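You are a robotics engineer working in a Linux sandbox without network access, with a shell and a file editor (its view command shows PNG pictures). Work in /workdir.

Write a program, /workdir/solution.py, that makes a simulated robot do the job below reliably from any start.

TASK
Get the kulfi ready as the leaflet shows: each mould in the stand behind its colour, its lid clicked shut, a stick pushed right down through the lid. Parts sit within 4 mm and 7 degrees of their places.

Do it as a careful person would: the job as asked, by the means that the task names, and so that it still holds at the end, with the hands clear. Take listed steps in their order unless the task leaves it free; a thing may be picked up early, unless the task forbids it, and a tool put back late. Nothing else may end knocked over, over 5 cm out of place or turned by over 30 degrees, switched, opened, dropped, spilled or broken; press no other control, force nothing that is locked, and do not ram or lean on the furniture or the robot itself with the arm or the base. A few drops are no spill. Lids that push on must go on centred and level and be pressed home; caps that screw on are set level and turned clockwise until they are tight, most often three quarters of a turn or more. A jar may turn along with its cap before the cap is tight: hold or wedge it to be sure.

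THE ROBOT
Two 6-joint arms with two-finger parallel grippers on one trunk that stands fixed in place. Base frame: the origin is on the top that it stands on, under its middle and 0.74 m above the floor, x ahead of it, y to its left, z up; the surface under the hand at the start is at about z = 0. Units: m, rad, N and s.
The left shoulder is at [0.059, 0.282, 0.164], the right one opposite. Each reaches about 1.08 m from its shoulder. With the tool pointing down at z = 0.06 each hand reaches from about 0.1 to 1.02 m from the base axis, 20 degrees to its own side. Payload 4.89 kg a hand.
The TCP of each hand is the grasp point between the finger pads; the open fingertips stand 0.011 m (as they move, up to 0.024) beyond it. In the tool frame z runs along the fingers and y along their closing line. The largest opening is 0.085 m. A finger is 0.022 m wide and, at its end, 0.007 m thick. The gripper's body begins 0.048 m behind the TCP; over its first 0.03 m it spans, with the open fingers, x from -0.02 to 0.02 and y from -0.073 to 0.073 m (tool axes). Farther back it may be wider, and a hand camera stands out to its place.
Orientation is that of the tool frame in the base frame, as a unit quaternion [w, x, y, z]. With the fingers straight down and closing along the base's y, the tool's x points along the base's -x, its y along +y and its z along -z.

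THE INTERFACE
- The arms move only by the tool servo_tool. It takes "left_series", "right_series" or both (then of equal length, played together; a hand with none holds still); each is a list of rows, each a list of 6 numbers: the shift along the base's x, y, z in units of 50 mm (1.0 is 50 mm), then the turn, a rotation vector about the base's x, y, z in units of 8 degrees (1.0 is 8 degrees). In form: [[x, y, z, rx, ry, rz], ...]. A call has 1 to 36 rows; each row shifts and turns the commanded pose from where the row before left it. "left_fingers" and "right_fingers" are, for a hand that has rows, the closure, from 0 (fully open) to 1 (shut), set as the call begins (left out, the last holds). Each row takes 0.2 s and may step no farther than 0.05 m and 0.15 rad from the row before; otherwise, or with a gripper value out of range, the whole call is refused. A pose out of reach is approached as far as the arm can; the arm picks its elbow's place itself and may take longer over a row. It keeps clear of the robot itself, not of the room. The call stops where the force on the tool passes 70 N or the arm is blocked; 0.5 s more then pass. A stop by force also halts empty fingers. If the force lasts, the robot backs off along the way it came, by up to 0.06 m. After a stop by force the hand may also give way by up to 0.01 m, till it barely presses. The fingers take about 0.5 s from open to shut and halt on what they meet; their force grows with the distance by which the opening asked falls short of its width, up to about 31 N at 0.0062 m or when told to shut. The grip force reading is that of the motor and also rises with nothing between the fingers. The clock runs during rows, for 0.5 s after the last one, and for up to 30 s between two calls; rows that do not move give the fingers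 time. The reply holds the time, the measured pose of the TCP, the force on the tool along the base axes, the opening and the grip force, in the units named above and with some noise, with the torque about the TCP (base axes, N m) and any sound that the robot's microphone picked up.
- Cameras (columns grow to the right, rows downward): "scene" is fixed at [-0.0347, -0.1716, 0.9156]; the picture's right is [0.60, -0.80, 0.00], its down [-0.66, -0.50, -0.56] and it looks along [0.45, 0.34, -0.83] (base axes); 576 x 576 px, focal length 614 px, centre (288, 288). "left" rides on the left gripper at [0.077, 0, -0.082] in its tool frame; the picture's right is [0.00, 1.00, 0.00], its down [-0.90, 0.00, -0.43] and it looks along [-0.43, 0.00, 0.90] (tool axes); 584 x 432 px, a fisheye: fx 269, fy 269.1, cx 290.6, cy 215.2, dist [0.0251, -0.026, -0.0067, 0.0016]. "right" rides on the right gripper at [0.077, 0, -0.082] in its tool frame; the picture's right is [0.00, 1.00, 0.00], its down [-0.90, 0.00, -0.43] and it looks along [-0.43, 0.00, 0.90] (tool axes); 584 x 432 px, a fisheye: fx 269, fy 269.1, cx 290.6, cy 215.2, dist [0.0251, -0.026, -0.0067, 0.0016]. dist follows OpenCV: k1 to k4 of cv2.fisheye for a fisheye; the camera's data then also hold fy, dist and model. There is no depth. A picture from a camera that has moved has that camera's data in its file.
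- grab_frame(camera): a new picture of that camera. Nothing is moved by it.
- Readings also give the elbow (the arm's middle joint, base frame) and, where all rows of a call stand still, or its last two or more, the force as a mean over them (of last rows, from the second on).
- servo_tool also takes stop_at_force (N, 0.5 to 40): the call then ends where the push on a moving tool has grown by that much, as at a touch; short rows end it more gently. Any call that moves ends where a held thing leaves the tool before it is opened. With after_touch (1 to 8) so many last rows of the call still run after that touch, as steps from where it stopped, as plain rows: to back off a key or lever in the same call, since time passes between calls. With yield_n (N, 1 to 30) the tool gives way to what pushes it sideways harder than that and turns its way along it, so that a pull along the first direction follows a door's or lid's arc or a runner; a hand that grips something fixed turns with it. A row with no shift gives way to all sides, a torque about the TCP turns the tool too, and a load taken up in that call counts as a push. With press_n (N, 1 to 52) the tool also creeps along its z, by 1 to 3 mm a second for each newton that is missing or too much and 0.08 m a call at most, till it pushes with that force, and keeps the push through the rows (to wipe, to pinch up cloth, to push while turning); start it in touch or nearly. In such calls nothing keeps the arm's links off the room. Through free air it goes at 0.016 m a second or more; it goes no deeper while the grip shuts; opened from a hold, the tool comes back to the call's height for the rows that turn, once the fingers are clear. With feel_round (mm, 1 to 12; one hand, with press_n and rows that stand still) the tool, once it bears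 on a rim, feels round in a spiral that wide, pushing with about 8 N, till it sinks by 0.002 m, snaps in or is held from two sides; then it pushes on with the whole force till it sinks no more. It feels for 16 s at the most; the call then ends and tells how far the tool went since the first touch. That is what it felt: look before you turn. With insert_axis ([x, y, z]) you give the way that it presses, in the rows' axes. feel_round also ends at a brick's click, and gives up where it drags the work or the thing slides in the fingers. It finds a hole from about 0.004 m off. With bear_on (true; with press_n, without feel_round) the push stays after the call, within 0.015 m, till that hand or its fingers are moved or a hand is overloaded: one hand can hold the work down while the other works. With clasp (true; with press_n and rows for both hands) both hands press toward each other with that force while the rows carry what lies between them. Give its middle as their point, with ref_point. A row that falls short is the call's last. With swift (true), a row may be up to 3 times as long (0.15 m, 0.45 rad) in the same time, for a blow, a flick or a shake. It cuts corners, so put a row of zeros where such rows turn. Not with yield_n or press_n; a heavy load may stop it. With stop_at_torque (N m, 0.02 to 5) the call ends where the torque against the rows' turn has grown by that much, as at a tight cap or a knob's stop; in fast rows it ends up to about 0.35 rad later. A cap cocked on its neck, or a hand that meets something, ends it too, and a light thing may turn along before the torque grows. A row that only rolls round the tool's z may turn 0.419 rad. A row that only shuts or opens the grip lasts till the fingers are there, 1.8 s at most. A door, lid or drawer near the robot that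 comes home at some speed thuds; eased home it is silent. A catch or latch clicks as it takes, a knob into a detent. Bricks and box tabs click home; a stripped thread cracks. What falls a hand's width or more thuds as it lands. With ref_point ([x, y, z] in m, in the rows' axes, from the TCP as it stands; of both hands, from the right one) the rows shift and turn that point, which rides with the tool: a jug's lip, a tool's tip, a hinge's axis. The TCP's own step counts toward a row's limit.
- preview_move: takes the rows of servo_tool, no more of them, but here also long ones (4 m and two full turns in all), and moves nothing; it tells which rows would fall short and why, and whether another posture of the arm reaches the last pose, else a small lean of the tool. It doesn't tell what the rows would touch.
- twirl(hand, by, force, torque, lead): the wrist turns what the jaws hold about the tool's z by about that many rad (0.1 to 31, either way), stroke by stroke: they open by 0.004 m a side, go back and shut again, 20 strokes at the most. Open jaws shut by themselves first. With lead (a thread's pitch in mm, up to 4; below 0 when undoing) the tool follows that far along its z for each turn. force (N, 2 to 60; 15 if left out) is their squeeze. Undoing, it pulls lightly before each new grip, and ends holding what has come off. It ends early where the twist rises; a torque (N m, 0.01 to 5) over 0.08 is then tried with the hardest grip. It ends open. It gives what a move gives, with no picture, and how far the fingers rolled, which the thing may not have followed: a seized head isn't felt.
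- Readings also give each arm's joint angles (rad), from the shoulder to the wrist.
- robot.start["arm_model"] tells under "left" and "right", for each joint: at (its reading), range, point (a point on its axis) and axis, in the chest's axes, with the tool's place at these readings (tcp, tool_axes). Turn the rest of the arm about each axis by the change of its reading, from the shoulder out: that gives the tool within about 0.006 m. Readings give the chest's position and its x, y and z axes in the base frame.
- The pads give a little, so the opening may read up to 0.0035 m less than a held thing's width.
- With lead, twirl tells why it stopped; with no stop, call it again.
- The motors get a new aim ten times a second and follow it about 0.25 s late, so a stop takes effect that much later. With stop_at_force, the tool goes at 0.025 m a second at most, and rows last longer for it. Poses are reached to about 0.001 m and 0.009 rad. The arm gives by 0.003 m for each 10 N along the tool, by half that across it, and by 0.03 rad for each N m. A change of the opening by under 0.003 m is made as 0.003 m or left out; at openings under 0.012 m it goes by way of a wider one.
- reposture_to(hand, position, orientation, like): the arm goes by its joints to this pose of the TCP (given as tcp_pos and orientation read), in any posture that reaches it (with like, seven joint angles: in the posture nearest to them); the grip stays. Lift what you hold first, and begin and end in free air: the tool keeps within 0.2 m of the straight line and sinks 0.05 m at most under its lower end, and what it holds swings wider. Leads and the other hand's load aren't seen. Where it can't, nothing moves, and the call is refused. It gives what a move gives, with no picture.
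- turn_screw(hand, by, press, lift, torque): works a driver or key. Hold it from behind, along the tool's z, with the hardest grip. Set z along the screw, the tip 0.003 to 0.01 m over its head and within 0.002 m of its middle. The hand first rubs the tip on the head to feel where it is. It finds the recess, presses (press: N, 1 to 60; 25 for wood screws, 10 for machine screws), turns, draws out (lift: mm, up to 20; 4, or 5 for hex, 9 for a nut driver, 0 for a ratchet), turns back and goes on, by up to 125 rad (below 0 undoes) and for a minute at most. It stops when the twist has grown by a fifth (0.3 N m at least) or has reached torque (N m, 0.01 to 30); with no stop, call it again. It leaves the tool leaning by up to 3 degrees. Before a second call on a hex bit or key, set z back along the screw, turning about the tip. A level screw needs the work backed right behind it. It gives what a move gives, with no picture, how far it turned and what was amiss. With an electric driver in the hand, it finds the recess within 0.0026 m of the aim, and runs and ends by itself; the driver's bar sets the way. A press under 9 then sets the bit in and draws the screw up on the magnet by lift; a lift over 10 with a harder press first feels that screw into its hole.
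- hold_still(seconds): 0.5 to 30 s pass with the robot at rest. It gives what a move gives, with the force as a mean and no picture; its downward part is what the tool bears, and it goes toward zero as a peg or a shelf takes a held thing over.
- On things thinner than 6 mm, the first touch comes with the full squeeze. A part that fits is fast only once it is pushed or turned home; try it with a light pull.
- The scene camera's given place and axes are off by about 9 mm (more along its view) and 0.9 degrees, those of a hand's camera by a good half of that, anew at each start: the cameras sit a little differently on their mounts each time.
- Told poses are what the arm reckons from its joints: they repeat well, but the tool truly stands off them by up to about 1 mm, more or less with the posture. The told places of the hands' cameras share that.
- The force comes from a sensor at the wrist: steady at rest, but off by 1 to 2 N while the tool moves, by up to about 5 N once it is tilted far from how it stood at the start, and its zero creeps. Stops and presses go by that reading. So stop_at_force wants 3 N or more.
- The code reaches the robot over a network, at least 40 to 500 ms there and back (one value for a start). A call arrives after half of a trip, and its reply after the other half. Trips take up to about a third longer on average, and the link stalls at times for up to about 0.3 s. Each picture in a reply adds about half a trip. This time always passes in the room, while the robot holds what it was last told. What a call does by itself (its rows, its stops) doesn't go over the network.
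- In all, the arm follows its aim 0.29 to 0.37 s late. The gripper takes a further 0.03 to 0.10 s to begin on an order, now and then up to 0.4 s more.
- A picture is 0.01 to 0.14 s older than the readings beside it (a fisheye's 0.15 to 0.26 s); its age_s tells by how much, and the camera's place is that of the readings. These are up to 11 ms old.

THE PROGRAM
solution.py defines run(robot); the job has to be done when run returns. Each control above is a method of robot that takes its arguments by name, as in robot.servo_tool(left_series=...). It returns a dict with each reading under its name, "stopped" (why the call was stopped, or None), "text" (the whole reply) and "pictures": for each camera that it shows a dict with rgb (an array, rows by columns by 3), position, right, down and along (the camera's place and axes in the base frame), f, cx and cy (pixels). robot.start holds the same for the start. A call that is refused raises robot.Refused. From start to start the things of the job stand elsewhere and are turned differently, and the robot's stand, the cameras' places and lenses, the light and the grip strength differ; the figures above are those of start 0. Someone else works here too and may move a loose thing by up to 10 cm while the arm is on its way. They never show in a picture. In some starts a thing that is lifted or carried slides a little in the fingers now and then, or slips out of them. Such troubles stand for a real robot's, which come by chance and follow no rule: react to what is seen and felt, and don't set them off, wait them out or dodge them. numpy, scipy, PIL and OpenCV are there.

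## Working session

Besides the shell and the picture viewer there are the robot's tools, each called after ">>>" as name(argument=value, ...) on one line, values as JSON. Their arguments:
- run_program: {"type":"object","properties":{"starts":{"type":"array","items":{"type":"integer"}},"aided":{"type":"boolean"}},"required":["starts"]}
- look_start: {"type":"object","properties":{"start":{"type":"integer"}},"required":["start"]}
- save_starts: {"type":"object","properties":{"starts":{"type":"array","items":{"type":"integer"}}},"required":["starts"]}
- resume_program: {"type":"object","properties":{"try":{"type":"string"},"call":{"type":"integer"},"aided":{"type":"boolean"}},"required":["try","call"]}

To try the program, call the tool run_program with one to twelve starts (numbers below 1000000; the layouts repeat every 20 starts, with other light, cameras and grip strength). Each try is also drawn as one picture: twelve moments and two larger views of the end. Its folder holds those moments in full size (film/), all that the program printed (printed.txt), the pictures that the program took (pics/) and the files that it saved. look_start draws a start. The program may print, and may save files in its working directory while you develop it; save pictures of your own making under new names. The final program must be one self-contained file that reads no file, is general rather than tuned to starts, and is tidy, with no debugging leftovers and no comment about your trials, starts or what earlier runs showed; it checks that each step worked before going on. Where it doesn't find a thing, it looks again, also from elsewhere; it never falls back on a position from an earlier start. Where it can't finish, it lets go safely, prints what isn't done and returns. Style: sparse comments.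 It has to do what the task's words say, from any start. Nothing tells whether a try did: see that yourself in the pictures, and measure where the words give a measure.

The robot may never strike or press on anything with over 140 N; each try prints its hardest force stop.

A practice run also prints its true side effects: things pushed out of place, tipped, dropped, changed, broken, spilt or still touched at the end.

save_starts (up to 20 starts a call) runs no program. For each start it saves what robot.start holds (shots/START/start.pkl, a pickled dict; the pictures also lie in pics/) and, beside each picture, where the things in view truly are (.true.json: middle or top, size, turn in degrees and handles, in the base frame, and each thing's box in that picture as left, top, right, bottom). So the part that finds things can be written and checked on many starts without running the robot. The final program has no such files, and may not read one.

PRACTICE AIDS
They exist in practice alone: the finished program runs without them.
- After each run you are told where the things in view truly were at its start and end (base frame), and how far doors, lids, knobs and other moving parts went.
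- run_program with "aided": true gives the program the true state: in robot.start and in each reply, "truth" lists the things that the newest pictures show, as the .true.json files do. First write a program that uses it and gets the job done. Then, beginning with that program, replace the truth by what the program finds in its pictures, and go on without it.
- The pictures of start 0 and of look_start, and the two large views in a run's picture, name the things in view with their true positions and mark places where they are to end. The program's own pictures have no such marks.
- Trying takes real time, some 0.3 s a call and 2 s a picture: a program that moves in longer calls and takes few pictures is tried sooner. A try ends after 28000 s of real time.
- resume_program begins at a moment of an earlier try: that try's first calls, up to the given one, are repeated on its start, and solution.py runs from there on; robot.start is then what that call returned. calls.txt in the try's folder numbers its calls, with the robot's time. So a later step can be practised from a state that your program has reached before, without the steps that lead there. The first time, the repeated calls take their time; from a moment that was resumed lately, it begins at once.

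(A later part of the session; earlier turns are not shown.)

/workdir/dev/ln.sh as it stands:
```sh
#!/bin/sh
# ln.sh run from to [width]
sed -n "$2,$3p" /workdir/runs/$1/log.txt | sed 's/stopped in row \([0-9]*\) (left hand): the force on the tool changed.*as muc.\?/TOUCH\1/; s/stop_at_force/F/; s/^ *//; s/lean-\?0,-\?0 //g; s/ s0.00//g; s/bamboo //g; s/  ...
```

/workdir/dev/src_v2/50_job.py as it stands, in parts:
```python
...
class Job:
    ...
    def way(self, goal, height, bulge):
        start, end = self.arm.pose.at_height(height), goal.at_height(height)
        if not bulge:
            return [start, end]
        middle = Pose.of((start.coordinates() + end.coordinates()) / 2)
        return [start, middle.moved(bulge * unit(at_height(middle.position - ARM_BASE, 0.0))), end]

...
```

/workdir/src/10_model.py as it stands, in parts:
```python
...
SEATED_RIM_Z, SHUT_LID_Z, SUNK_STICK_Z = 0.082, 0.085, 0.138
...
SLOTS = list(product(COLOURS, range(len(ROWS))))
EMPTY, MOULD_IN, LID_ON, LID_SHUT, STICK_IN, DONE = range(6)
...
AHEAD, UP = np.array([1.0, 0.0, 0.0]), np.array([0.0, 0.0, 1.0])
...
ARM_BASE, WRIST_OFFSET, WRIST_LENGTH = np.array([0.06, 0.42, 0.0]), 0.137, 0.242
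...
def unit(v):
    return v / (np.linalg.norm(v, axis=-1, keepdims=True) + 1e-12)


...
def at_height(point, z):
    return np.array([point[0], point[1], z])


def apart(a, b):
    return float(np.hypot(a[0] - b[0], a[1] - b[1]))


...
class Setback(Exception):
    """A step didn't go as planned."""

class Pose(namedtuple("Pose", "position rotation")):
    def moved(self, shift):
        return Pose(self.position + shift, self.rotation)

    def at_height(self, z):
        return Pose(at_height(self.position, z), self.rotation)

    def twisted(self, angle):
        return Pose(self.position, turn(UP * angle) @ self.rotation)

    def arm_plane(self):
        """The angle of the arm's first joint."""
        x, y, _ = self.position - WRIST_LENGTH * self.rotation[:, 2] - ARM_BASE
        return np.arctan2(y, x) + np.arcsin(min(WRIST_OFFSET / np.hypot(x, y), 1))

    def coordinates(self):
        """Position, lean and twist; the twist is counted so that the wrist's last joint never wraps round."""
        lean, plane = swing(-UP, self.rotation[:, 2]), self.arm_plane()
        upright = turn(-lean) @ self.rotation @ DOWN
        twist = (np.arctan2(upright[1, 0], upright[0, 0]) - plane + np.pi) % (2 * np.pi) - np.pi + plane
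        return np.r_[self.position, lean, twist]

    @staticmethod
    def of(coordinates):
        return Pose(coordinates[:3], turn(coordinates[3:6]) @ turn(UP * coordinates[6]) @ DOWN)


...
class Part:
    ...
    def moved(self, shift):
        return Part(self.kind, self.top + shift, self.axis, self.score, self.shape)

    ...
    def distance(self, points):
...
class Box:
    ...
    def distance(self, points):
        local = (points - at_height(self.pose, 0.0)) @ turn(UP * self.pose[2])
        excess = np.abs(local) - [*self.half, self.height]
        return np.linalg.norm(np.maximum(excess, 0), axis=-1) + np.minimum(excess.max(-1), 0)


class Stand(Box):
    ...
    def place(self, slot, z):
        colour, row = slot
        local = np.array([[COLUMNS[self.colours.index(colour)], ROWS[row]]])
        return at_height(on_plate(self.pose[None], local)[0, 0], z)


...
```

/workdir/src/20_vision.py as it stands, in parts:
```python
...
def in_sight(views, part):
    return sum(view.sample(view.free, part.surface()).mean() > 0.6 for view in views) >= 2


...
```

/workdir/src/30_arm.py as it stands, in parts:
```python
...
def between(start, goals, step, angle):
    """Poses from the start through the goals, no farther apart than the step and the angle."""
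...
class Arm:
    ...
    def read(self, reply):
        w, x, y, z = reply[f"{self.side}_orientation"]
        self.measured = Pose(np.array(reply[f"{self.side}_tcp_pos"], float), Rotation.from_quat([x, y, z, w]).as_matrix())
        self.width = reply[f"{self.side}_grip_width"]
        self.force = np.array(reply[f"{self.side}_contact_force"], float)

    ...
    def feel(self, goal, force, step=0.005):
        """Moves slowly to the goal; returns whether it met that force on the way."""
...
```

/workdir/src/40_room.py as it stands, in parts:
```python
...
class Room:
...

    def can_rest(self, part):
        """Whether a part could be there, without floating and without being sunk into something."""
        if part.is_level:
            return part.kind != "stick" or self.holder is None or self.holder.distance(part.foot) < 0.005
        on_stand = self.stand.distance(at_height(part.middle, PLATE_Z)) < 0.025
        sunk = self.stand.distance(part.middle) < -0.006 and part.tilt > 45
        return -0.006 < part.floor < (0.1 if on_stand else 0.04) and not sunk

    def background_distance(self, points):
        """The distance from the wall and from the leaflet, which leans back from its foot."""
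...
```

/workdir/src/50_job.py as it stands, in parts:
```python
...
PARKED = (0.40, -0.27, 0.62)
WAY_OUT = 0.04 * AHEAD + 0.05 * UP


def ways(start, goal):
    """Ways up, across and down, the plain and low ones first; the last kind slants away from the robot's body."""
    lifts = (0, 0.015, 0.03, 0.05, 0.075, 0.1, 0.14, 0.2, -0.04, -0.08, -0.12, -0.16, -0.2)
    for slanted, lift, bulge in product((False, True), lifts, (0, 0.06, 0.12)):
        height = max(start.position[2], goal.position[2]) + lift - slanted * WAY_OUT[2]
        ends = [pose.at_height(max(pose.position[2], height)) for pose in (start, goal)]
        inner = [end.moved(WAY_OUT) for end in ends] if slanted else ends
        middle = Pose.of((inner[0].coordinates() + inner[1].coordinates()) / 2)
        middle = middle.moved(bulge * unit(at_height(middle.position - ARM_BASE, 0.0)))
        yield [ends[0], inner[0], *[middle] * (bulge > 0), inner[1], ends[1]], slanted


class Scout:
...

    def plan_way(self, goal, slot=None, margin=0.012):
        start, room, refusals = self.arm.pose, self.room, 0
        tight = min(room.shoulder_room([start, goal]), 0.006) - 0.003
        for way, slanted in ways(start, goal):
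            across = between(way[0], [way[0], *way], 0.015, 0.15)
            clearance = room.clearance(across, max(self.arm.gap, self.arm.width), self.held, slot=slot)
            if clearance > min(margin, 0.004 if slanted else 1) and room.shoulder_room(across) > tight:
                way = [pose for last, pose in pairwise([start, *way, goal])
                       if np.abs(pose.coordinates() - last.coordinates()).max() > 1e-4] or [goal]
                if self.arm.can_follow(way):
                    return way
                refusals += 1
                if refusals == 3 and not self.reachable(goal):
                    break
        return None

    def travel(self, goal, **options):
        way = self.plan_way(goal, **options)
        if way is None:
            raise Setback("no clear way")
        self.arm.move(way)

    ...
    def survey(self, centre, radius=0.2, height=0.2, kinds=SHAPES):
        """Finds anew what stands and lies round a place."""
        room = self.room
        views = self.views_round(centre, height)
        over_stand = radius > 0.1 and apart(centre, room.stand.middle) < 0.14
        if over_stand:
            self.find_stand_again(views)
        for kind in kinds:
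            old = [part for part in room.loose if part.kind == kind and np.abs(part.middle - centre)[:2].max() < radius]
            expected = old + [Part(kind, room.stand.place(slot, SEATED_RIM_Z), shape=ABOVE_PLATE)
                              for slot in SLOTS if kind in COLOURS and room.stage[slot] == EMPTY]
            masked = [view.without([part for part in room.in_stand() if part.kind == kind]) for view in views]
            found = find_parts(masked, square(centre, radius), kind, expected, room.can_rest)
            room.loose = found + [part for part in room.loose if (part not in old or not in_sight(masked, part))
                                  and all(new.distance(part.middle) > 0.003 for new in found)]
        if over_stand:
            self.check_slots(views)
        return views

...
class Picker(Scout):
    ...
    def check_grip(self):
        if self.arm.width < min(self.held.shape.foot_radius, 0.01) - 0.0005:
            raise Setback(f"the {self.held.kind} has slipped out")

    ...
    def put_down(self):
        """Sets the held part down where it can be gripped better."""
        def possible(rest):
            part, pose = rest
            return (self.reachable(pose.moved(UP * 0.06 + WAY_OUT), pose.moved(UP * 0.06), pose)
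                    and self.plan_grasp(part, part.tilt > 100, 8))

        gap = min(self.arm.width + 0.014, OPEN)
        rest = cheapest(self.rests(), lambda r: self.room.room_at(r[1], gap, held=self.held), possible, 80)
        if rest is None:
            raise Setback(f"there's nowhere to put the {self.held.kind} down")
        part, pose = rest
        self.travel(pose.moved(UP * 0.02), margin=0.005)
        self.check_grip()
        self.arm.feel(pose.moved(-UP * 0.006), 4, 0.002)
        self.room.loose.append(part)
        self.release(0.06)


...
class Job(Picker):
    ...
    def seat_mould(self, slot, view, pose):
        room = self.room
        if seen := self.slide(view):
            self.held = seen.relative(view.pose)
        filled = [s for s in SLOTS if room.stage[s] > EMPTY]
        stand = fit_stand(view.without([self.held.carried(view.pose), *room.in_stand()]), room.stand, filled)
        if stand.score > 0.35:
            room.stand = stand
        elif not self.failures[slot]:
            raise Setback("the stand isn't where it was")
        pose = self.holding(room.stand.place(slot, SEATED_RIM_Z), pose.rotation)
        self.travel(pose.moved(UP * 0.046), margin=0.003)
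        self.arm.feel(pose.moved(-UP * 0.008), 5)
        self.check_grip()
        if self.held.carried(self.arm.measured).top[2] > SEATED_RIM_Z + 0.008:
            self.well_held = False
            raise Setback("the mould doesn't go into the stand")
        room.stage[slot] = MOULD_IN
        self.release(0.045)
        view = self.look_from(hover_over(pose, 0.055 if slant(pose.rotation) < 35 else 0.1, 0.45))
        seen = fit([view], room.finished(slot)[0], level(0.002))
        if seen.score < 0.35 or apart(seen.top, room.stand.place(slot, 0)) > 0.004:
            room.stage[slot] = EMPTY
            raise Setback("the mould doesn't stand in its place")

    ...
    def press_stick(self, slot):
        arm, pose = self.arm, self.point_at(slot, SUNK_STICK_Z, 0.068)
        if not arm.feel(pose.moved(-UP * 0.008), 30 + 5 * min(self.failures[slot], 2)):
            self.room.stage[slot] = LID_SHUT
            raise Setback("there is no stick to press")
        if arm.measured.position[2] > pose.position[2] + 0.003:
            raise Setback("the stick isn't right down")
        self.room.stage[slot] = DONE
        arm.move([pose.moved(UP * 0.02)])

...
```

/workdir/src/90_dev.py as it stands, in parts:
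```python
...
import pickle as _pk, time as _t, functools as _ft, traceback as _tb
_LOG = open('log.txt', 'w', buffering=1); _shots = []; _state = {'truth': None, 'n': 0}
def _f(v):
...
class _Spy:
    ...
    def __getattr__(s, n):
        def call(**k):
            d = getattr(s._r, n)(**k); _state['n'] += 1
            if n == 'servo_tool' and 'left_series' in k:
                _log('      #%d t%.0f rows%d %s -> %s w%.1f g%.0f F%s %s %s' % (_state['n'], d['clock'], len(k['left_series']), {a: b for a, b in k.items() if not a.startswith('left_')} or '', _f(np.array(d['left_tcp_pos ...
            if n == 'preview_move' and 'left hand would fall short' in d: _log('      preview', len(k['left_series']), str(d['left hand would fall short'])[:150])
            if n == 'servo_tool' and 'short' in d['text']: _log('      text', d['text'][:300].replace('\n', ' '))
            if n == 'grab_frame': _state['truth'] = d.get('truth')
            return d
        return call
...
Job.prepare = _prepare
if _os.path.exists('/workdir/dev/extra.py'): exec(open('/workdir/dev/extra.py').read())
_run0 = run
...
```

```bash
cd /workdir && dev/ln.sh 014_start1 1102 1116; echo ....; dev/ln.sh 014_start1 1490 1532; grep -c preview runs/014_start1/log.txt; tail -1 runs/014_start1/log.txt; ls -la --time-style=full-iso runs/014_start1 | head -20
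```

```text
== ADVANCE call 807 ('pink', 0) 033333  [-6, 12, 12, 12, 9]
>> fetch [stick] call 807
preview 17 row 1 (row 1: joint 6 at its end (1 is at the shoulder); short by 0.012 m and 0.0 rad; another posture of the arm reaches the last pose)
plan_grasp [stick[(427.0 -79.2 119.0) L s0.65]] -> G[P[(427.0 -79.2 107.2) tw60] lean0 d12 gap25] 
>> pick [G[P[(427.0 -79.2 107.2) tw60] lean0 d12 gap25], []] call 808
preview 13 row 3, 4, 5, 6, 7, 8, 9, 10, 11, 12, 13 (row 3: the arm would meet the robot's body; short by 0.016 m and 0.087 rad; another posture of the arm reache
#811 t1410 rows36  -> (236.1 512.8 199.5) w24.8 g0 F[0.4, 0.1, 0.7]  
text clock: 1409.5 left_tcp_pos: [0.2361, 0.5128, 0.1995] left_orientation: [-0.001, 0.977, 0.215, 0.002] left_contact_force: [0.4, 0.1, 0.7] left_wrist_torque: [-0.08, 0.09, -0.04] left_grip_width: 0
#812 t1411 rows6  -> (236.1 513.0 199.5) w24.8 g0 F[0.5, 0.0, 0.6]  
text clock: 1410.7 left_tcp_pos: [0.2361, 0.513, 0.1995] left_orientation: [0.0, 0.976, 0.216, 0.002] left_contact_force: [0.5, 0.0, 0.6] left_wrist_torque: [-0.07, 0.1, -0.04] left_grip_width: 0.0248
!! pick the arm fell short
!! fetch the arm fell short
!!! the arm fell short
>> back_off [] call 812
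#813 t1412 rows2  -> (236.1 513.0 199.5) w38.9 g0 F[0.5, 0.0, 0.7]  
....
LOOK V232 P[(309.1 14.4 118.6) tw90]  stick [0.304, 0.016, 0.034] t81 z[0.022, 0.046] | mould lid [0.308, 0.016, 0.033] t83 z[0.003, 0.063]
find_parts  -> [lid[(303.3 14.6 34.0) t84/-178 s0.47]] 
survey  -> [V230, V231, V232] 
plan_grasp [lid[(303.3 14.6 34.0) t84/-178 s0.47]] -> G[P[(301.7 16.8 42.6) lean-10,-40 tw-171] lean45 d6 gap68] 
>> pick [G[P[(301.7 16.8 42.6) lean-10,-40 tw-171] lean45 d6 gap68], [V230, V231, V232]] call 1058
#1060 t2008 rows36  -> (298.2 4.1 118.8) w67.7 g0 F[0.4, -0.5, 0.0]  
#1061 t2010 rows9  -> (296.6 2.3 97.7) w67.7 g0 F[0.4, -0.2, 0.1]  
LOOK V233 P[(296.6 2.3 97.7) lean-10,-40 tw-170]  stick [0.304, 0.016, 0.034] t81 z[0.022, 0.046] | mould lid [0.308, 0.016, 0.033] t83 z[0.003, 0.063]
fit_freely [[V230, V231, V232, V233], lid[(303.3 14.6 34.0) t84/-178 s0.47]] -> lid[(303.5 14.5 34.0) t85/-177 s0.46] 
#1064 t2013 rows5  -> (301.4 17.1 89.5) w67.7 g0 F[0.7, -0.3, -0.1]  
#1065 t2016 rows11 {'F': 5} -> (301.6 16.8 42.8) w67.7 g0 F[0.6, -0.4, 0.4]  
LOOK V234 P[(301.6 16.8 42.8) lean-9,-41 tw-171]  stick [0.304, 0.016, 0.034] t81 z[0.022, 0.046] | mould lid [0.308, 0.016, 0.033] t83 z[0.003, 0.063]
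fit_freely [[V230, V231, V232, V233, V234], lid[(303.5 14.5 34.0) t85/-177 s0.46]] -> lid[(303.5 14.5 34.1) t85/-177 s0.45] 
#1067 t2019 rows2  -> (302.1 16.9 43.1) w47.9 g44 F[0.9, -0.4, -0.1]  
#1068 t2021 rows4  -> (301.9 16.7 62.9) w47.9 g45 F[0.3, -0.2, -1.5]  
>> put_down [] call 1068
plan_grasp [lid[(260.0 -100.0 21.6) L]] -> G[P[(260.0 -100.0 31.5) tw0] lean0 d6 gap68] 
#1072 t2030 rows33  -> (244.8 -102.4 70.5) w49.2 g45 F[-17.3, 1.6, 40.6]  
!! put_down the arm fell short
!!! the arm fell short
>> back_off [] call 1072
#1073 t2032 rows2  -> (245.5 -101.5 68.8) w49.2 g45 F[-14.4, 2.4, 37.8]  
#1074 t2034 rows4  -> (251.4 -99.8 103.1) w49.2 g45 F[0.3, -0.3, -1.0]  
>> survey [(251.4 -99.8 103.1)] call 1074
#1076 t2040 rows25  -> (251.7 -100.2 200.2) w49.2 g44 F[0.2, 0.1, -0.3]  
LOOK V235 P[(251.7 -100.2 200.2) tw-90] held lid[(-5.0 0.0 7.9) t135/180] stick [0.25, -0.108, 0.2] t16 z[0.147, 0.254] | mould lid [0.251, -0.107, 0.196] t16 z[0.181, 0.211]
#1079 t2044 rows15  -> (251.7 -100.3 199.4) w49.2 g45 F[0.5, -0.1, -0.7]  
LOOK V236 P[(251.7 -100.3 199.4) tw-0] held lid[(-5.0 0.0 7.9) t135/180] stick [0.259, -0.101, 0.2] t16 z[0.146, 0.254] | orange mould [0.253, -0.092, 0.163] t16 z[0.121, 0.206]
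#1082 t2050 rows17  -> (251.7 -100.3 199.5) w49.2 g45 F[0.2, -0.1, -0.6]  
LOOK V237 P[(251.7 -100.3 199.5) tw90] held lid[(-5.0 0.0 7.9) t135/180] mould lid [0.251, -0.094, 0.196] t16 z[0.181, 0.211] | stick [0.252, -0.092, 0.2] t16 z[0.146, 0.254]
find_parts  -> [] 
find_parts  -> [] 2.4s
find_parts  -> [] 
find_parts  -> [] 
find_parts  -> [stick[(428.0 -7.8 119.0) L s0.79], stick[(428.6 -80.2 119.0) L s0.41], stick[(427.7 -115.3 119.0) L s0.36]] 3.5s
survey  -> [V235, V236, V237] 6.8s
== ADVANCE call 1083 ('orange', 0) 031333 held lid[(-5.0 0.0 7.9) t135/180] [-6, 12, 12, 3, 10]
>> put_down [] call 1083
plan_grasp [lid[(260.0 -100.0 21.6) L]] -> G[P[(260.0 -100.0 31.5) tw0] lean0 d6 gap68] 
#1087 t2064 rows26  -> (248.6 -100.7 66.6) w49.2 g44 F[-6.6, 4.1, 33.5]  
!! put_down the arm fell short
!!! the arm fell short
>> back_off [] call 1087
94
cpu 1484.721557313
total 214320
drwxr-xr-x  4 agent agent      4096 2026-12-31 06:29:07.306442711 +0000 .
drwxr-xr-x 46 agent agent      4096 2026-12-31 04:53:39.922233380 +0000 ..
-rw-r--r--  1 agent agent     57178 1970-01-01 00:00:00.000000000 +0000 calls.txt
drwxr-xr-x  2 agent agent      4096 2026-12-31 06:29:07.134442705 +0000 film
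-rw-r--r--  1 agent agent    974643 1970-01-01 00:00:00.000000000 +0000 film.png
-rw-r--r--  1 agent agent    294183 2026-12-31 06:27:47.474439794 +0000 log.txt
drwxr-xr-x  2 agent agent     40960 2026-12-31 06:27:15.223537620 +0000 pics
-rw-r--r--  1 agent agent      1966 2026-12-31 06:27:47.210439784 +0000 printed.txt
-rw-r--r--  1 agent agent 217743703 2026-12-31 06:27:47.474439794 +0000 shots.pkl
-rw-r--r--  1 agent agent     87632 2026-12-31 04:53:39.926535397 +0000 solution.py
-rw-r--r--  1 agent agent    229731 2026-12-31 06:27:47.218439784 +0000 states.pkl
```

```bash
cd /workdir && dev/ln.sh 014_start1 1072 1101 220; sed -n 1109p runs/014_start1/log.txt | cut -c1-900;  sed -n 1116,1130p runs/014_start1/log.txt | cut -c1-200; grep -n "^ *81[0-2]\b" runs/014_start1/calls.txt | cut -c1-600
```

```text
find_parts  -> [] 3.1s
survey  -> [V155, V156, V157] 12.1s
>> survey [(320.0 700.0 0.0)] call 788
#790 t1365 rows9  -> (319.4 699.9 200.3) w75.2 g0 F[0.3, -0.3, 0.5]  
LOOK V158 P[(319.4 699.9 200.3) tw-90]  stick [0.412, 0.41, 0.084] t0 z[0.029, 0.139] | mould lid [0.411, 0.41, 0.08] t0 z[0.073, 0.086]
#793 t1370 rows17  -> (319.5 699.8 200.1) w75.2 g0 F[0.5, 0.2, 0.3]  
LOOK V159 P[(319.5 699.8 200.1) tw0]  stick [0.412, 0.41, 0.084] t0 z[0.029, 0.139] | mould lid [0.411, 0.41, 0.08] t0 z[0.073, 0.086]
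#796 t1375 rows15  -> (319.5 699.6 199.8) w75.2 g0 F[0.4, 0.1, 0.5]  
LOOK V160 P[(319.5 699.6 199.8) tw90]  stick [0.412, 0.41, 0.084] t0 z[0.029, 0.139] | mould lid [0.411, 0.41, 0.08] t0 z[0.073, 0.086]
find_parts  -> [] 
find_parts  -> [] 1.9s
find_parts  -> [] 
find_parts  -> [] 1.9s
find_parts  -> [] 2.9s
survey  -> [V158, V159, V160] 7.0s
>> survey [(140.0 720.0 0.0)] call 797
#799 t1385 rows7  -> (139.4 719.9 199.8) w75.2 g0 F[0.8, 0.2, 0.1]  
LOOK V161 P[(139.4 719.9 199.8) tw90]  stick [0.412, 0.41, 0.084] t0 z[0.029, 0.139] | mould lid [0.411, 0.41, 0.08] t0 z[0.073, 0.086]
#802 t1390 rows15  -> (139.6 720.3 200.4) w75.2 g0 F[0.3, 0.0, 0.2]  
LOOK V162 P[(139.6 720.3 200.4) tw0]  stick [0.412, 0.41, 0.084] t0 z[0.029, 0.139] | mould lid [0.411, 0.41, 0.08] t0 z[0.073, 0.086]
#805 t1398 rows36  -> (139.6 720.0 200.2) w75.2 g0 F[0.2, 0.3, 0.5]  
#806 t1400 rows5  -> (139.6 720.0 200.2) w75.2 g0 F[0.4, 0.0, 0.4]  
LOOK V163 P[(139.6 720.0 200.2) tw270]  stick [0.412, 0.41, 0.084] t0 z[0.029, 0.139] | mould lid [0.411, 0.41, 0.08] t0 z[0.073, 0.086]
find_parts  -> [] 
find_parts  -> [] 
find_parts  -> [] 
find_parts  -> [] 1.3s
find_parts  -> [] 3.2s
survey  -> [V161, V162, V163] 5.0s
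search  -> False 75.9s
      text clock: 1409.5 left_tcp_pos: [0.2361, 0.5128, 0.1995] left_orientation: [-0.001, 0.977, 0.215, 0.002] left_contact_force: [0.4, 0.1, 0.7] left_wrist_torque: [-0.08, 0.09, -0.04] left_grip_width: 0.0248 left_grip_force: 0.2 left_joint angles: [-1.227, -0.949, 0.0, 2.443, 1.499, 1.569, 2.347] left_elbo
      #813 t1412 rows2  -> (236.1 513.0 199.5) w38.9 g0 F[0.5, 0.0, 0.7]  
      #814 t1414 rows4  -> (235.9 512.4 250.0) w38.9 g0 F[0.4, 0.3, 0.1]  
>> survey [(235.9 512.4 250.0)] call 814
      #816 t1420 rows21  -> (235.9 512.9 202.0) w38.9 g0 F[0.6, 0.1, 0.8]  
    LOOK V164 P[(235.9 512.9 202.0) lean0,0 tw90] held None bamboo stick [0.412, 0.41, 0.084] t0 z[0.029, 0.139] | mould lid [0.411, 0.41, 0.08] t0 z[0.073, 0.086]
      #819 t1425 rows17  -> (236.4 513.0 199.8) w38.9 g0 F[0.3, 0.1, 0.8]  
    LOOK V165 P[(236.4 513.0 199.8) lean-0,-0 tw0] held None bamboo stick [0.412, 0.41, 0.084] t0 z[0.029, 0.139] | mould lid [0.411, 0.41, 0.08] t0 z[0.073, 0.086]
      #822 t1429 rows15  -> (236.6 513.0 200.1) w38.9 g0 F[0.2, 0.0, 0.6]  
    LOOK V166 P[(236.6 513.0 200.1) lean-0,-0 tw-90] held None bamboo stick [0.412, 0.41, 0.084] t0 z[0.029, 0.139] | mould lid [0.411, 0.41, 0.08] t0 z[0.073, 0.086]
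    find_parts  -> [] 1.3s
    find_parts  -> [] 
    find_parts  -> [] 
    find_parts  -> [] 4.3s
    find_parts  -> [] 2.8s
    survey  -> [V164, V165, V166] 8.7s
810:810 1406.8 s preview_move
811:811 1409.5 s servo_tool
812:812 1410.7 s servo_tool
```

```bash
cd /workdir && rm runs/014_start1/shots.pkl && python3 - <<'E'
import re
p='src/50_job.py'; s=open(p).read()
def rep(a,b,cnt=1):
    global s
    assert s.count(a)>=1, a
    s=s.replace(a,b,cnt)
rep('''        if not arm.feel(pose.moved(-UP * 0.008), 30 + 5 * min(self.failures[slot], 2)):
            self.room.stage[slot] = LID_SHUT
''','''        arm.feel(pose.moved(-UP * 0.012), 25 + 7 * min(self.failures[slot], 2))
        if arm.measured.position[2] < pose.position[2] - 0.008:
            self.room.stage[slot] = LID_SHUT
''')
rep("top[2] > SEATED_RIM_Z + 0.008:","top[2] > SEATED_RIM_Z + 0.028:")
rep('''    for slanted, lift, bulge in product((False, True), lifts, (0, 0.06, 0.12)):''','''    for slanted, lift, bulge in product((False, True), lifts, (None, 0, 0.06)):''')
rep('''        middle = Pose.of((inner[0].coordinates() + inner[1].coordinates()) / 2)
        middle = middle.moved(bulge * unit(at_height(middle.position - ARM_BASE, 0.0)))
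        yield [ends[0], inner[0], *[middle] * (bulge > 0), inner[1], ends[1]], slanted
''','''        middle = Pose.of((inner[0].coordinates() + inner[1].coordinates()) / 2)
        outward = (inner[0].radius + inner[1].radius) / 2 - middle.radius + (bulge or 0)
        middle = middle.moved(outward * unit(at_height(middle.position - ARM_BASE, 0.0)))
        yield [ends[0], inner[0], *[middle] * (bulge is not None), inner[1], ends[1]], slanted
''')
rep('''            across = between(way[0], [way[0], *way], 0.015, 0.15)
            clearance = room.clearance(across, max(self.arm.gap, self.arm.width), self.held, slot=slot)
''','''            across = between(way[0], [way[0], *way], 0.015, 0.15)
            if min(pose.radius for pose in across) < min(start.radius, goal.radius, 0.28) - 0.01:
                continue
            sagged = [pose.moved(-UP * SAG) for pose in across] if self.held and margin > 0.01 else []
            clearance = room.clearance(across + sagged, max(self.arm.gap, self.arm.width), self.held)
''')
rep("def plan_way(self, goal, slot=None, margin=0.012):","def plan_way(self, goal, margin=0.012):")
rep("WAY_OUT = 0.04 * AHEAD + 0.05 * UP\n","WAY_OUT = 0.04 * AHEAD + 0.05 * UP\nSAG = 0.015\n")
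rep('''            room.loose = found + [part for part in room.loose if (part not in old or not in_sight(masked, part))
                                  and all(new.distance(part.middle) > 0.003 for new in found)]
''','''            kept = [part for part in room.loose if (part not in old or not in_sight(masked, part))
                    and all(new.distance(part.middle) > (0.015 if part.kind == kind else 0) for new in found)]
            room.loose = [part for part in found if not room.adopt(part)] + kept
''')
rep('''        self.travel(pose.moved(UP * 0.02), margin=0.005)
        self.check_grip()
''','''        self.travel(pose.moved(UP * 0.035), margin=0.005)
        self.check_grip()
''')
open(p,'w').write(s)

p='src/10_model.py'; s=open(p).read()
rep('''class Pose(namedtuple("Pose", "position rotation")):
''','''class Pose(namedtuple("Pose", "position rotation")):
    @property
    def radius(self):
        return apart(self.position, ARM_BASE)

''')
open(p,'w').write(s)

p='src/40_room.py'; s=open(p).read()
rep('''    def can_rest(self, part):
        """Whether a part could be there, without floating and without being sunk into something."""
''','''    def adopt(self, part):
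        """Whether a part is one that is in its place of the stand already; the place's stage then follows."""
        slot = min(SLOTS, key=lambda slot: part.distance(self.stand.place(slot, SEATED_RIM_Z)))
        if part.tilt > 10 or part.distance(self.stand.place(slot, SEATED_RIM_Z)) > 0.005:
            return False
        if part.kind == "stick" and self.stage[slot] >= LID_SHUT:
            self.stage[slot] = max(self.stage[slot], STICK_IN)
            return True
        if apart(part.top, self.stand.place(slot, 0)) > 0.004 or part.kind not in (slot[0], "lid"):
            return False
        self.stage[slot] = max(self.stage[slot], LID_ON if part.kind == "lid" else MOULD_IN)
        return True

    def can_rest(self, part):
        """Whether a part could be there, without floating and without being sunk into something."""
        if self.background_distance(part.middle[None])[0] < 0:
            return False
''')
open(p,'w').write(s)

p='src/90_dev.py'; s=open(p).read()
rep("if n == 'grab_frame': _state['truth'] = d.get('truth')","if n == 'grab_frame': _state['truth'] = d.get('truth')\n            _state['clock'] = d.get('clock', _state['clock'])")
rep("_state = {'truth': None, 'n': 0}","_state = {'truth': None, 'n': 0, 'clock': 0, 'limit': 1300}")
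rep("if _os.path.exists('/workdir/dev/extra.py')","""_next0 = Job.next_slots
def _next(self):
    if _state['clock'] - self.robot.start['clock'] > _state['limit']: raise Setback('DEV LIMIT')
    return _next0(self)
Job.next_slots = _next
if _os.path.exists('/workdir/dev/extra.py')""")
open(p,'w').write(s)
E
grep -n "slot=" src/50_job.py; ./build.sh
```

```text
338:                        lambda p: min(self.room.room_at(p, gap, slot=slot),
409:        pose = cheapest([(awkwardness(p), p) for p in poses], lambda p: self.room.room_at(p, 0.0, slot=slot),
1787 solution.py
```

>>> run_program(starts=[1,3], aided=true)

```text
start 1: the program ran to its end; ended at 979 s after 603 calls; force stops 0; side effects: none; picture: runs/015_start1/film.png
truly, at the start (base frame, m): kulfi stand middle [0.344, 0.206, 0.022], turned -92.0 degrees; green mould middle [0.399, 0.485, 0.046], turned -81.0 degrees; bamboo stick middle [0.427, 0.029, 0.064], turned -90.0 degrees; green mould middle [0.279, 0.544, 0.046], turned -81.0 degrees; bamboo stick middle [0.427, -0.007, 0.064], turned -90.0 degrees; orange mould middle [0.301, 0.393, 0.046], turned -81.0 degrees; bamboo stick middle [0.427, -0.043, 0.064], turned -90.0 degrees; orange mould middle [0.388, 0.56, 0.046], turned -81.0 degrees; bamboo stick middle [0.427, -0.079, 0.064], turned -90.0 degrees; pink mould middle [0.29, 0.468, 0.046], turned -81.0 degrees; bamboo stick middle [0.427, -0.115, 0.064], turned -90.0 degrees; pink mould middle [0.41, 0.41, 0.046], turned -81.0 degrees; bamboo stick middle [0.427, -0.151, 0.064], turned -90.0 degrees; mould lid middle [0.259, 0.019, 0.016], turned 90.0 degrees; mould lid middle [0.259, -0.061, 0.016], turned 90.0 degrees; mould lid middle [0.259, -0.141,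 0.016], turned 90.0 degrees
truly, at the end (base frame, m): kulfi stand middle [0.345, 0.206, 0.022], turned -92.0 degrees; green mould middle [0.392, 0.279, 0.045], turned -77.0 degrees; bamboo stick middle [0.388, 0.204, 0.083], turned -150.0 degrees; green mould middle [0.32, 0.281, 0.045], turned -81.0 degrees; bamboo stick middle [0.318, 0.206, 0.083], turned -150.0 degrees; orange mould middle [0.388, 0.204, 0.045], turned -65.0 degrees; bamboo stick middle [0.393, 0.279, 0.083], turned -150.0 degrees; orange mould middle [0.318, 0.207, 0.045], turned -82.0 degrees; bamboo stick middle [0.321, 0.281, 0.083], turned -150.0 degrees; pink mould middle [0.314, 0.132, 0.045], turned -81.0 degrees; bamboo stick middle [0.387, 0.129, 0.083], turned -89.0 degrees; pink mould middle [0.386, 0.129, 0.045], turned -82.0 degrees; bamboo stick middle [0.314, 0.131, 0.083], turned -45.0 degrees; mould lid middle [0.317, 0.207, 0.08], turned 90.0 degrees; mould lid middle [0.32, 0.281, 0.079], turned 120.0 degrees; mould lid middle [0.314, 0.132, 0.079], turned 90.0 degrees
setback: the orange isn't where it was
setback: the stick isn't where it was
setback: the stick doesn't lie as it seemed to
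setback: stopped in row 6 (left hand): the held thing left the tool; the commanded pose is now the measured one
all six are ready

start 3: the program ran to its end; ended at 702 s after 602 calls; force stops 0; side effects: none; picture: runs/015_start3/film.png
truly, at the start (base frame, m): kulfi stand middle [0.223, 0.162, 0.022], turned -93.0 degrees; green mould middle [0.312, 0.435, 0.046], turned -89.0 degrees; bamboo stick middle [0.327, -0.021, 0.064], turned -90.0 degrees; green mould middle [0.201, 0.51, 0.046], turned -89.0 degrees; bamboo stick middle [0.327, -0.057, 0.064], turned -90.0 degrees; orange mould middle [0.203, 0.358, 0.046], turned -89.0 degrees; bamboo stick middle [0.327, -0.093, 0.064], turned -90.0 degrees; orange mould middle [0.311, 0.511, 0.046], turned -89.0 degrees; bamboo stick middle [0.327, -0.129, 0.064], turned -90.0 degrees; pink mould middle [0.202, 0.434, 0.046], turned -89.0 degrees; bamboo stick middle [0.327, -0.165, 0.064], turned -90.0 degrees; pink mould middle [0.313, 0.359, 0.046], turned -89.0 degrees; bamboo stick middle [0.327, -0.201, 0.064], turned -90.0 degrees; mould lid middle [0.159, -0.031, 0.016], turned 90.0 degrees; mould lid middle [0.159, -0.111, 0.016], turned 90.0 degrees; mould lid middle [0.159, -0.191, 0.016], turned 90.0 degrees
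truly, at the end (base frame, m): kulfi stand middle [0.223, 0.162, 0.022], turned -93.0 degrees; green mould middle [0.272, 0.233, 0.045], turned -89.0 degrees; bamboo stick middle [0.268, 0.158, 0.083], turned -150.0 degrees; green mould middle [0.199, 0.239, 0.045], turned -89.0 degrees; bamboo stick middle [0.196, 0.163, 0.083], turned 156.0 degrees; orange mould middle [0.268, 0.158, 0.045], turned -89.0 degrees; bamboo stick middle [0.273, 0.233, 0.083], turned -150.0 degrees; orange mould middle [0.196, 0.163, 0.045], turned -89.0 degrees; bamboo stick middle [0.2, 0.238, 0.083], turned -151.0 degrees; pink mould middle [0.191, 0.088, 0.045], turned -87.0 degrees; bamboo stick middle [0.263, 0.083, 0.083], turned -143.0 degrees; pink mould middle [0.263, 0.084, 0.045], turned -155.0 degrees; bamboo stick middle [0.191, 0.087, 0.083], turned -90.0 degrees; mould lid middle [0.196, 0.163, 0.079], turned 90.0 degrees; mould lid middle [0.199, 0.239, 0.079], turned 60.0 degrees; mould lid middle [0.191, 0.088, 0.079], turned 15.0 degrees
setback: stopped in row 5 (left hand): the held thing left the tool; the commanded pose is now the measured one
all six are ready
```

```bash
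cd /workdir; ls -la --time-style=full-iso runs/015_start1/log.txt runs/015_start3/log.txt runs/015_start1/solution.py; grep -n "== ADV\|!!!" runs/015_start1/log.txt | cut -c1-130 | tail -32; grep -n "!!!" runs/015_start3/log.txt; tail -qn1 runs/015_start*/log.txt
```

```text
-rw-r--r-- 1 agent agent 73229 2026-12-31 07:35:57.410589277 +0000 runs/015_start1/log.txt
-rw-r--r-- 1 agent agent 89282 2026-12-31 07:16:47.951535141 +0000 runs/015_start1/solution.py
-rw-r--r-- 1 agent agent 76540 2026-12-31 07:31:43.754580006 +0000 runs/015_start3/log.txt
51:== ADVANCE call 38 ('green', 0) 000000 held None [12, 11, 12, 12, 12]
77:== ADVANCE call 60 ('green', 1) 100000 held None [12, 11, 12, 12, 12]
103:== ADVANCE call 82 ('pink', 0) 110000 held None [12, 11, 12, 12, 12]
129:== ADVANCE call 104 ('pink', 1) 110010 held None [12, 11, 12, 12, 12]
156:== ADVANCE call 127 ('orange', 1) 110011 held None [12, 11, 12, 12, 12]
182:== ADVANCE call 149 ('orange', 0) 110111 held None [12, 12, 12, 12, 12]
218:== ADVANCE call 181 ('orange', 0) 111111 held None [12, 12, 12, 12, 12]
245:== ADVANCE call 203 ('orange', 1) 113111 held None [12, 12, 12, 12, 12]
272:== ADVANCE call 225 ('orange', 1) 113211 held None [12, 12, 12, 12, 12]
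283:== ADVANCE call 236 ('green', 0) 113311 held None [12, 12, 12, 12, 12]
310:== ADVANCE call 258 ('green', 1) 313311 held None [12, 12, 12, 12, 12]
337:== ADVANCE call 280 ('pink', 0) 333311 held None [12, 12, 12, 12, 12]
364:== ADVANCE call 302 ('pink', 0) 333321 held None [12, 12, 12, 12, 12]
371:== ADVANCE call 309 ('pink', 1) 333331 held None [12, 12, 12, 12, 12]
398:== ADVANCE call 331 ('orange', 0) 333333 held None [12, 12, 12, 12, 12]
435:== ADVANCE call 357 ('orange', 0) 334333 held None [12, 12, 12, 12, 12]
440:== ADVANCE call 362 ('orange', 1) 335333 held None [12, 12, 12, 12, 12]
477:== ADVANCE call 388 ('orange', 1) 335433 held None [12, 12, 12, 12, 12]
482:== ADVANCE call 393 ('green', 0) 335533 held None [12, 12, 12, 12, 12]
519:== ADVANCE call 419 ('green', 0) 435533 held None [12, 12, 12, 12, 12]
524:== ADVANCE call 424 ('green', 1) 535533 held None [12, 12, 12, 12, 12]
561:== ADVANCE call 450 ('green', 1) 545533 held None [12, 12, 12, 12, 12]
566:== ADVANCE call 455 ('pink', 0) 555533 held None [12, 12, 12, 12, 12]
577:!!! the stick isn't where it was
594:== ADVANCE call 473 ('pink', 1) 555533 held None [12, 12, 12, 12, 11]
607:!!! the stick doesn't lie as it seemed to
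624:== ADVANCE call 494 ('pink', 0) 555533 held None [12, 12, 12, 12, 10]
641:!!! stopped in row 6 (left hand): the held thing left the tool; the commanded pose is now the measured one
659:== ADVANCE call 519 ('pink', 1) 555533 held None [12, 12, 12, 12, 9]
696:== ADVANCE call 545 ('pink', 1) 555534 held None [12, 12, 12, 12, 12]
701:== ADVANCE call 550 ('pink', 0) 555535 held None [12, 12, 12, 12, 12]
748:== ADVANCE call 586 ('pink', 0) 555545 held None [12, 12, 12, 12, 12]
198:!!! stopped in row 5 (left hand): the held thing left the tool; the commanded pose is now the measured one
cpu 82.499158346
cpu 49.343494638
```

```bash
cd /workdir && dev/ln.sh 015_start1 566 660 230 | grep -v "^#.*rows[0-9]*  ->.*g0 F\[[^ ]*, [^ ]*, [^ ]*\]  $"; dev/ln.sh 015_start1 701 725 230
```

```text
== ADVANCE call 455 ('pink', 0) 555533  [12, 12, 12, 12, 12]
>> fetch [stick] call 455
plan_grasp [stick[(427.5 -115.5 119.0) L s0.64]] -> G[P[(427.5 -115.5 107.2) tw60] lean0 d12 gap25] 
>> pick [G[P[(427.5 -115.5 107.2) tw60] lean0 d12 gap25], []] call 456
LOOK V80 P[(427.8 -115.1 150.9) tw3]  stick [0.427, -0.115, 0.064] t0 z[0.009, 0.119] | stick [0.427, -0.151, 0.064] t0 z[0.009, 0.119]
LOOK V81 P[(427.8 -115.2 151.0) tw60]  stick [0.427, -0.115, 0.064] t0 z[0.009, 0.119] | stick [0.427, -0.151, 0.064] t0 z[0.009, 0.119]
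fit [[V80, V81], stick[(427.5 -115.5 119.0) L s0.64]] -> stick[(429.4 -115.0 119.0) L s0.38] 
!! pick the stick isn't where it was
!! fetch the stick isn't where it was
!!! the stick isn't where it was
>> back_off [] call 462
>> survey [(427.5 -115.3 200.9)] call 464
LOOK V82 P[(427.6 -115.4 200.7) tw90]  stick [0.427, -0.115, 0.064] t0 z[0.009, 0.119] | stick [0.427, -0.151, 0.064] t0 z[0.009, 0.119]
LOOK V83 P[(427.3 -115.4 200.0) tw-0]  stick [0.427, -0.115, 0.064] t0 z[0.009, 0.119] | stick [0.427, -0.151, 0.064] t0 z[0.009, 0.119]
LOOK V84 P[(427.0 -115.4 199.7) tw-90]  stick [0.427, -0.115, 0.064] t0 z[0.009, 0.119] | stick [0.427, -0.151, 0.064] t0 z[0.009, 0.119]
find_parts  -> [] 
find_parts  -> [] 
find_parts  -> [] 
find_parts  -> [] 6.3s
find_parts  -> [stick[(429.0 -151.5 119.0) L s0.60], stick[(429.4 -116.2 119.0) L s0.38], stick[(443.8 -120.1 37.7) t94/-90 s0.35]] 4.6s
survey  -> [V82, V83, V84] 11.2s
== ADVANCE call 473 ('pink', 1) 555533  [12, 12, 12, 12, 11]
>> fetch [stick] call 473
plan_grasp [stick[(443.8 -120.1 37.7) t94/-90 s0.35]] -> G[P[(443.7 -22.2 61.2) lean-41,-0 tw90] lean45 d12 gap25] 
>> survey [(443.7 -65.2 41.4), 0.09, 0.1452, [stick]] call 474
LOOK V85 P[(444.0 -65.3 145.4) tw-90]  stick [0.427, -0.115, 0.064] t0 z[0.009, 0.119] | stick [0.427, -0.151, 0.064] t0 z[0.009, 0.119]
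LOOK V86 P[(444.2 -65.4 145.5) tw0]  stick [0.427, -0.115, 0.064] t0 z[0.009, 0.119] | stick [0.427, -0.151, 0.064] t0 z[0.009, 0.119]
LOOK V87 P[(444.3 -65.4 145.3) tw90]  stick [0.427, -0.115, 0.064] t0 z[0.009, 0.119] | stick [0.427, -0.151, 0.064] t0 z[0.009, 0.119]
find_parts  -> [stick[(429.0 -115.8 119.0) L s0.64], stick[(427.6 -151.6 119.0) L s0.44], stick[(442.2 -87.9 43.3) t85/-92 s0.38]] 1.4s
survey  -> [V85, V86, V87] 1.6s
!! fetch the stick doesn't lie as it seemed to
!!! the stick doesn't lie as it seemed to
>> back_off [] call 483
>> survey [(444.1 -65.2 195.7)] call 485
LOOK V88 P[(444.0 -65.0 199.5) tw90]  stick [0.427, -0.115, 0.064] t0 z[0.009, 0.119] | stick [0.427, -0.151, 0.064] t0 z[0.009, 0.119]
LOOK V89 P[(443.9 -65.0 199.2) tw-0]  stick [0.427, -0.115, 0.064] t0 z[0.009, 0.119] | stick [0.427, -0.151, 0.064] t0 z[0.009, 0.119]
LOOK V90 P[(444.0 -65.0 199.9) tw-90]  stick [0.427, -0.115, 0.064] t0 z[0.009, 0.119] | stick [0.427, -0.151, 0.064] t0 z[0.009, 0.119]
find_parts  -> [] 
find_parts  -> [] 
find_parts  -> [] 2.1s
find_parts  -> [] 5.9s
find_parts  -> [stick[(428.4 -115.1 119.0) L s0.63], stick[(428.0 -152.4 119.0) L s0.48]] 3.8s
survey  -> [V88, V89, V90] 12.0s
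== ADVANCE call 494 ('pink', 0) 555533  [12, 12, 12, 12, 10]
>> fetch [stick] call 494
plan_grasp [stick[(428.4 -115.1 119.0) L s0.63]] -> G[P[(428.4 -115.1 107.2) tw-60] lean0 d12 gap25] 
>> pick [G[P[(428.4 -115.1 107.2) tw-60] lean0 d12 gap25], []] call 495
LOOK V91 P[(428.9 -115.7 150.7) tw-3]  stick [0.427, -0.115, 0.064] t0 z[0.009, 0.119] | stick [0.427, -0.151, 0.064] t0 z[0.009, 0.119]
LOOK V92 P[(428.7 -115.8 150.6) tw-60]  stick [0.427, -0.115, 0.064] t0 z[0.009, 0.119] | stick [0.427, -0.151, 0.064] t0 z[0.009, 0.119]
fit [[V91, V92], stick[(428.4 -115.1 119.0) L s0.63]] -> stick[(428.1 -115.2 119.0) L s0.72] 
#504 t809 rows10 {'F': 5} -> (428.3 -115.3 107.9) w24.8 g0 F[0.2, 0.0, 0.7]  
LOOK V93 P[(428.3 -115.3 107.9) tw-60]  stick [0.427, -0.115, 0.064] t0 z[0.009, 0.119] | stick [0.427, -0.151, 0.064] t0 z[0.009, 0.119]
fit [[V91, V92, V93], stick[(428.1 -115.2 119.0) L s0.72]] -> stick[(428.1 -115.2 119.0) L s0.71] 
#506 t811 rows2  -> (428.3 -115.3 108.1) w5.3 g41 F[0.4, -0.1, 0.8]  
#507 t813 rows6  -> (428.2 -115.3 147.9) w0.0 g36 F[0.4, -0.2, 0.0] stopped in row 6 (left hand): the held thing left the tool; the comman 
!! pick stopped in row 6 (left hand): the held thing left the tool; the commanded pose is now the measured one
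!! fetch stopped in row 6 (left hand): the held thing left the tool; the commanded pose is now the measured one
!!! stopped in row 6 (left hand): the held thing left the tool; the commanded pose is now the measured one
>> back_off [] call 507
#508 t814 rows2  -> (428.2 -115.3 147.8) w0.0 g36 F[0.5, 0.1, 0.1]  
>> survey [(428.1 -115.2 198.1)] call 510
LOOK V94 P[(428.0 -115.4 199.5) tw-90]  stick [0.426, -0.114, 0.064] t2 z[0.009, 0.119] | stick [0.427, -0.151, 0.064] t0 z[0.009, 0.119]
LOOK V95 P[(427.8 -115.4 199.9) tw-0]  stick [0.426, -0.114, 0.064] t2 z[0.009, 0.119] | stick [0.427, -0.151, 0.064] t0 z[0.009, 0.119]
LOOK V96 P[(428.3 -115.4 199.8) tw90]  stick [0.426, -0.114, 0.064] t2 z[0.009, 0.119] | stick [0.427, -0.151, 0.064] t0 z[0.009, 0.119]
find_parts  -> [] 
find_parts  -> [] 
find_parts  -> [] 
find_parts  -> [] 6.6s
find_parts  -> [stick[(428.1 -152.6 119.0) L s0.58], stick[(424.0 -113.7 125.6) t3/-177 s0.48]] 4.1s
survey  -> [V94, V95, V96] 10.9s
== ADVANCE call 519 ('pink', 1) 555533  [12, 12, 12, 12, 9]
>> fetch [stick] call 519
== ADVANCE call 550 ('pink', 0) 555535  [12, 12, 12, 12, 12]
>> fetch [stick] call 550
plan_grasp [stick[(424.0 -113.7 125.6) t3/-177 s0.48]] -> G[P[(424.5 -113.7 113.9) lean0,-3 tw3] lean0 d12 gap25] 
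>> survey [(426.5 -113.6 70.7), 0.09, 0.1256, [stick]] call 551
#553 t897 rows17  -> (426.6 -114.8 176.3) w0.0 g36 F[0.1, -0.4, 0.6]  
LOOK V103 P[(426.6 -114.8 176.3) tw-90]  stick [0.426, -0.114, 0.064] t2 z[0.009, 0.119] | pink mould [0.386, 0.129, 0.045] t0 z[0.008, 0.082]
#556 t902 rows17  -> (427.5 -114.4 176.2) w0.0 g36 F[0.3, -0.3, 0.6]  
LOOK V104 P[(427.5 -114.4 176.2) tw0]  stick [0.426, -0.114, 0.064] t2 z[0.009, 0.119] | pink mould [0.386, 0.129, 0.045] t0 z[0.008, 0.082]
#559 t907 rows17  -> (427.4 -114.5 175.8) w0.0 g36 F[0.3, -0.2, 0.9]  
LOOK V105 P[(427.4 -114.5 175.8) tw90]  stick [0.426, -0.114, 0.064] t2 z[0.009, 0.119] | mould lid [0.386, 0.129, 0.079] t0 z[0.072, 0.085]
find_parts  -> [stick[(425.8 -114.8 119.0) L s0.45], stick[(444.3 -85.9 40.6) t86/-91 s0.42]] 1.2s
survey  -> [V103, V104, V105] 1.3s
plan_grasp [stick[(425.8 -114.8 119.0) L s0.45]] -> G[P[(425.8 -114.8 107.2) tw-0] lean0 d12 gap25] 
>> pick [G[P[(425.8 -114.8 107.2) tw-0] lean0 d12 gap25], [V103, V104, V105]] call 561
#563 t912 rows9  -> (425.9 -115.7 150.9) w24.8 g0 F[0.1, 0.0, 0.6]  
LOOK V106 P[(425.9 -115.7 150.9) tw57]  stick [0.426, -0.114, 0.064] t2 z[0.009, 0.119] | pink mould [0.386, 0.129, 0.045] t0 z[0.008, 0.082]
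#566 t916 rows10  -> (425.8 -115.7 150.8) w24.8 g0 F[0.3, 0.0, 0.8]  
LOOK V107 P[(425.8 -115.7 150.8) tw-0]  stick [0.426, -0.114, 0.064] t2 z[0.009, 0.119] | pink mould [0.386, 0.129, 0.045] t0 z[0.008, 0.082]
fit [[V103, V104, V105, V106, V107], stick[(425.8 -114.8 119.0) L s0.45]] -> stick[(425.9 -114.8 119.0) L s0.42] 
#569 t918 rows3  -> (425.8 -115.7 150.8) w24.8 g0 F[0.2, -0.3, 0.6]  
#570 t921 rows10 {'F': 5} -> (426.2 -114.8 106.8) w24.8 g0 F[0.5, 0.0, 1.1]  
LOOK V108 P[(426.2 -114.8 106.8) tw-0]  stick [0.426, -0.114, 0.064] t2 z[0.009, 0.119] | mould lid [0.386, 0.129, 0.079] t0 z[0.072, 0.085]
fit [[V103, V104, V105, V106, V107, V108], stick[(425.9 -114.8 119.0) L s0.42]] -> stick[(425.9 -114.8 119.0) L s0.46] 
#572 t923 rows2  -> (426.2 -114.8 106.9) w5.3 g42 F[0.6, -0.2, 0.8]  
#573 t925 rows6  -> (426.0 -115.0 146.6) w5.3 g42 F[0.3, -0.2, 0.3]  
```

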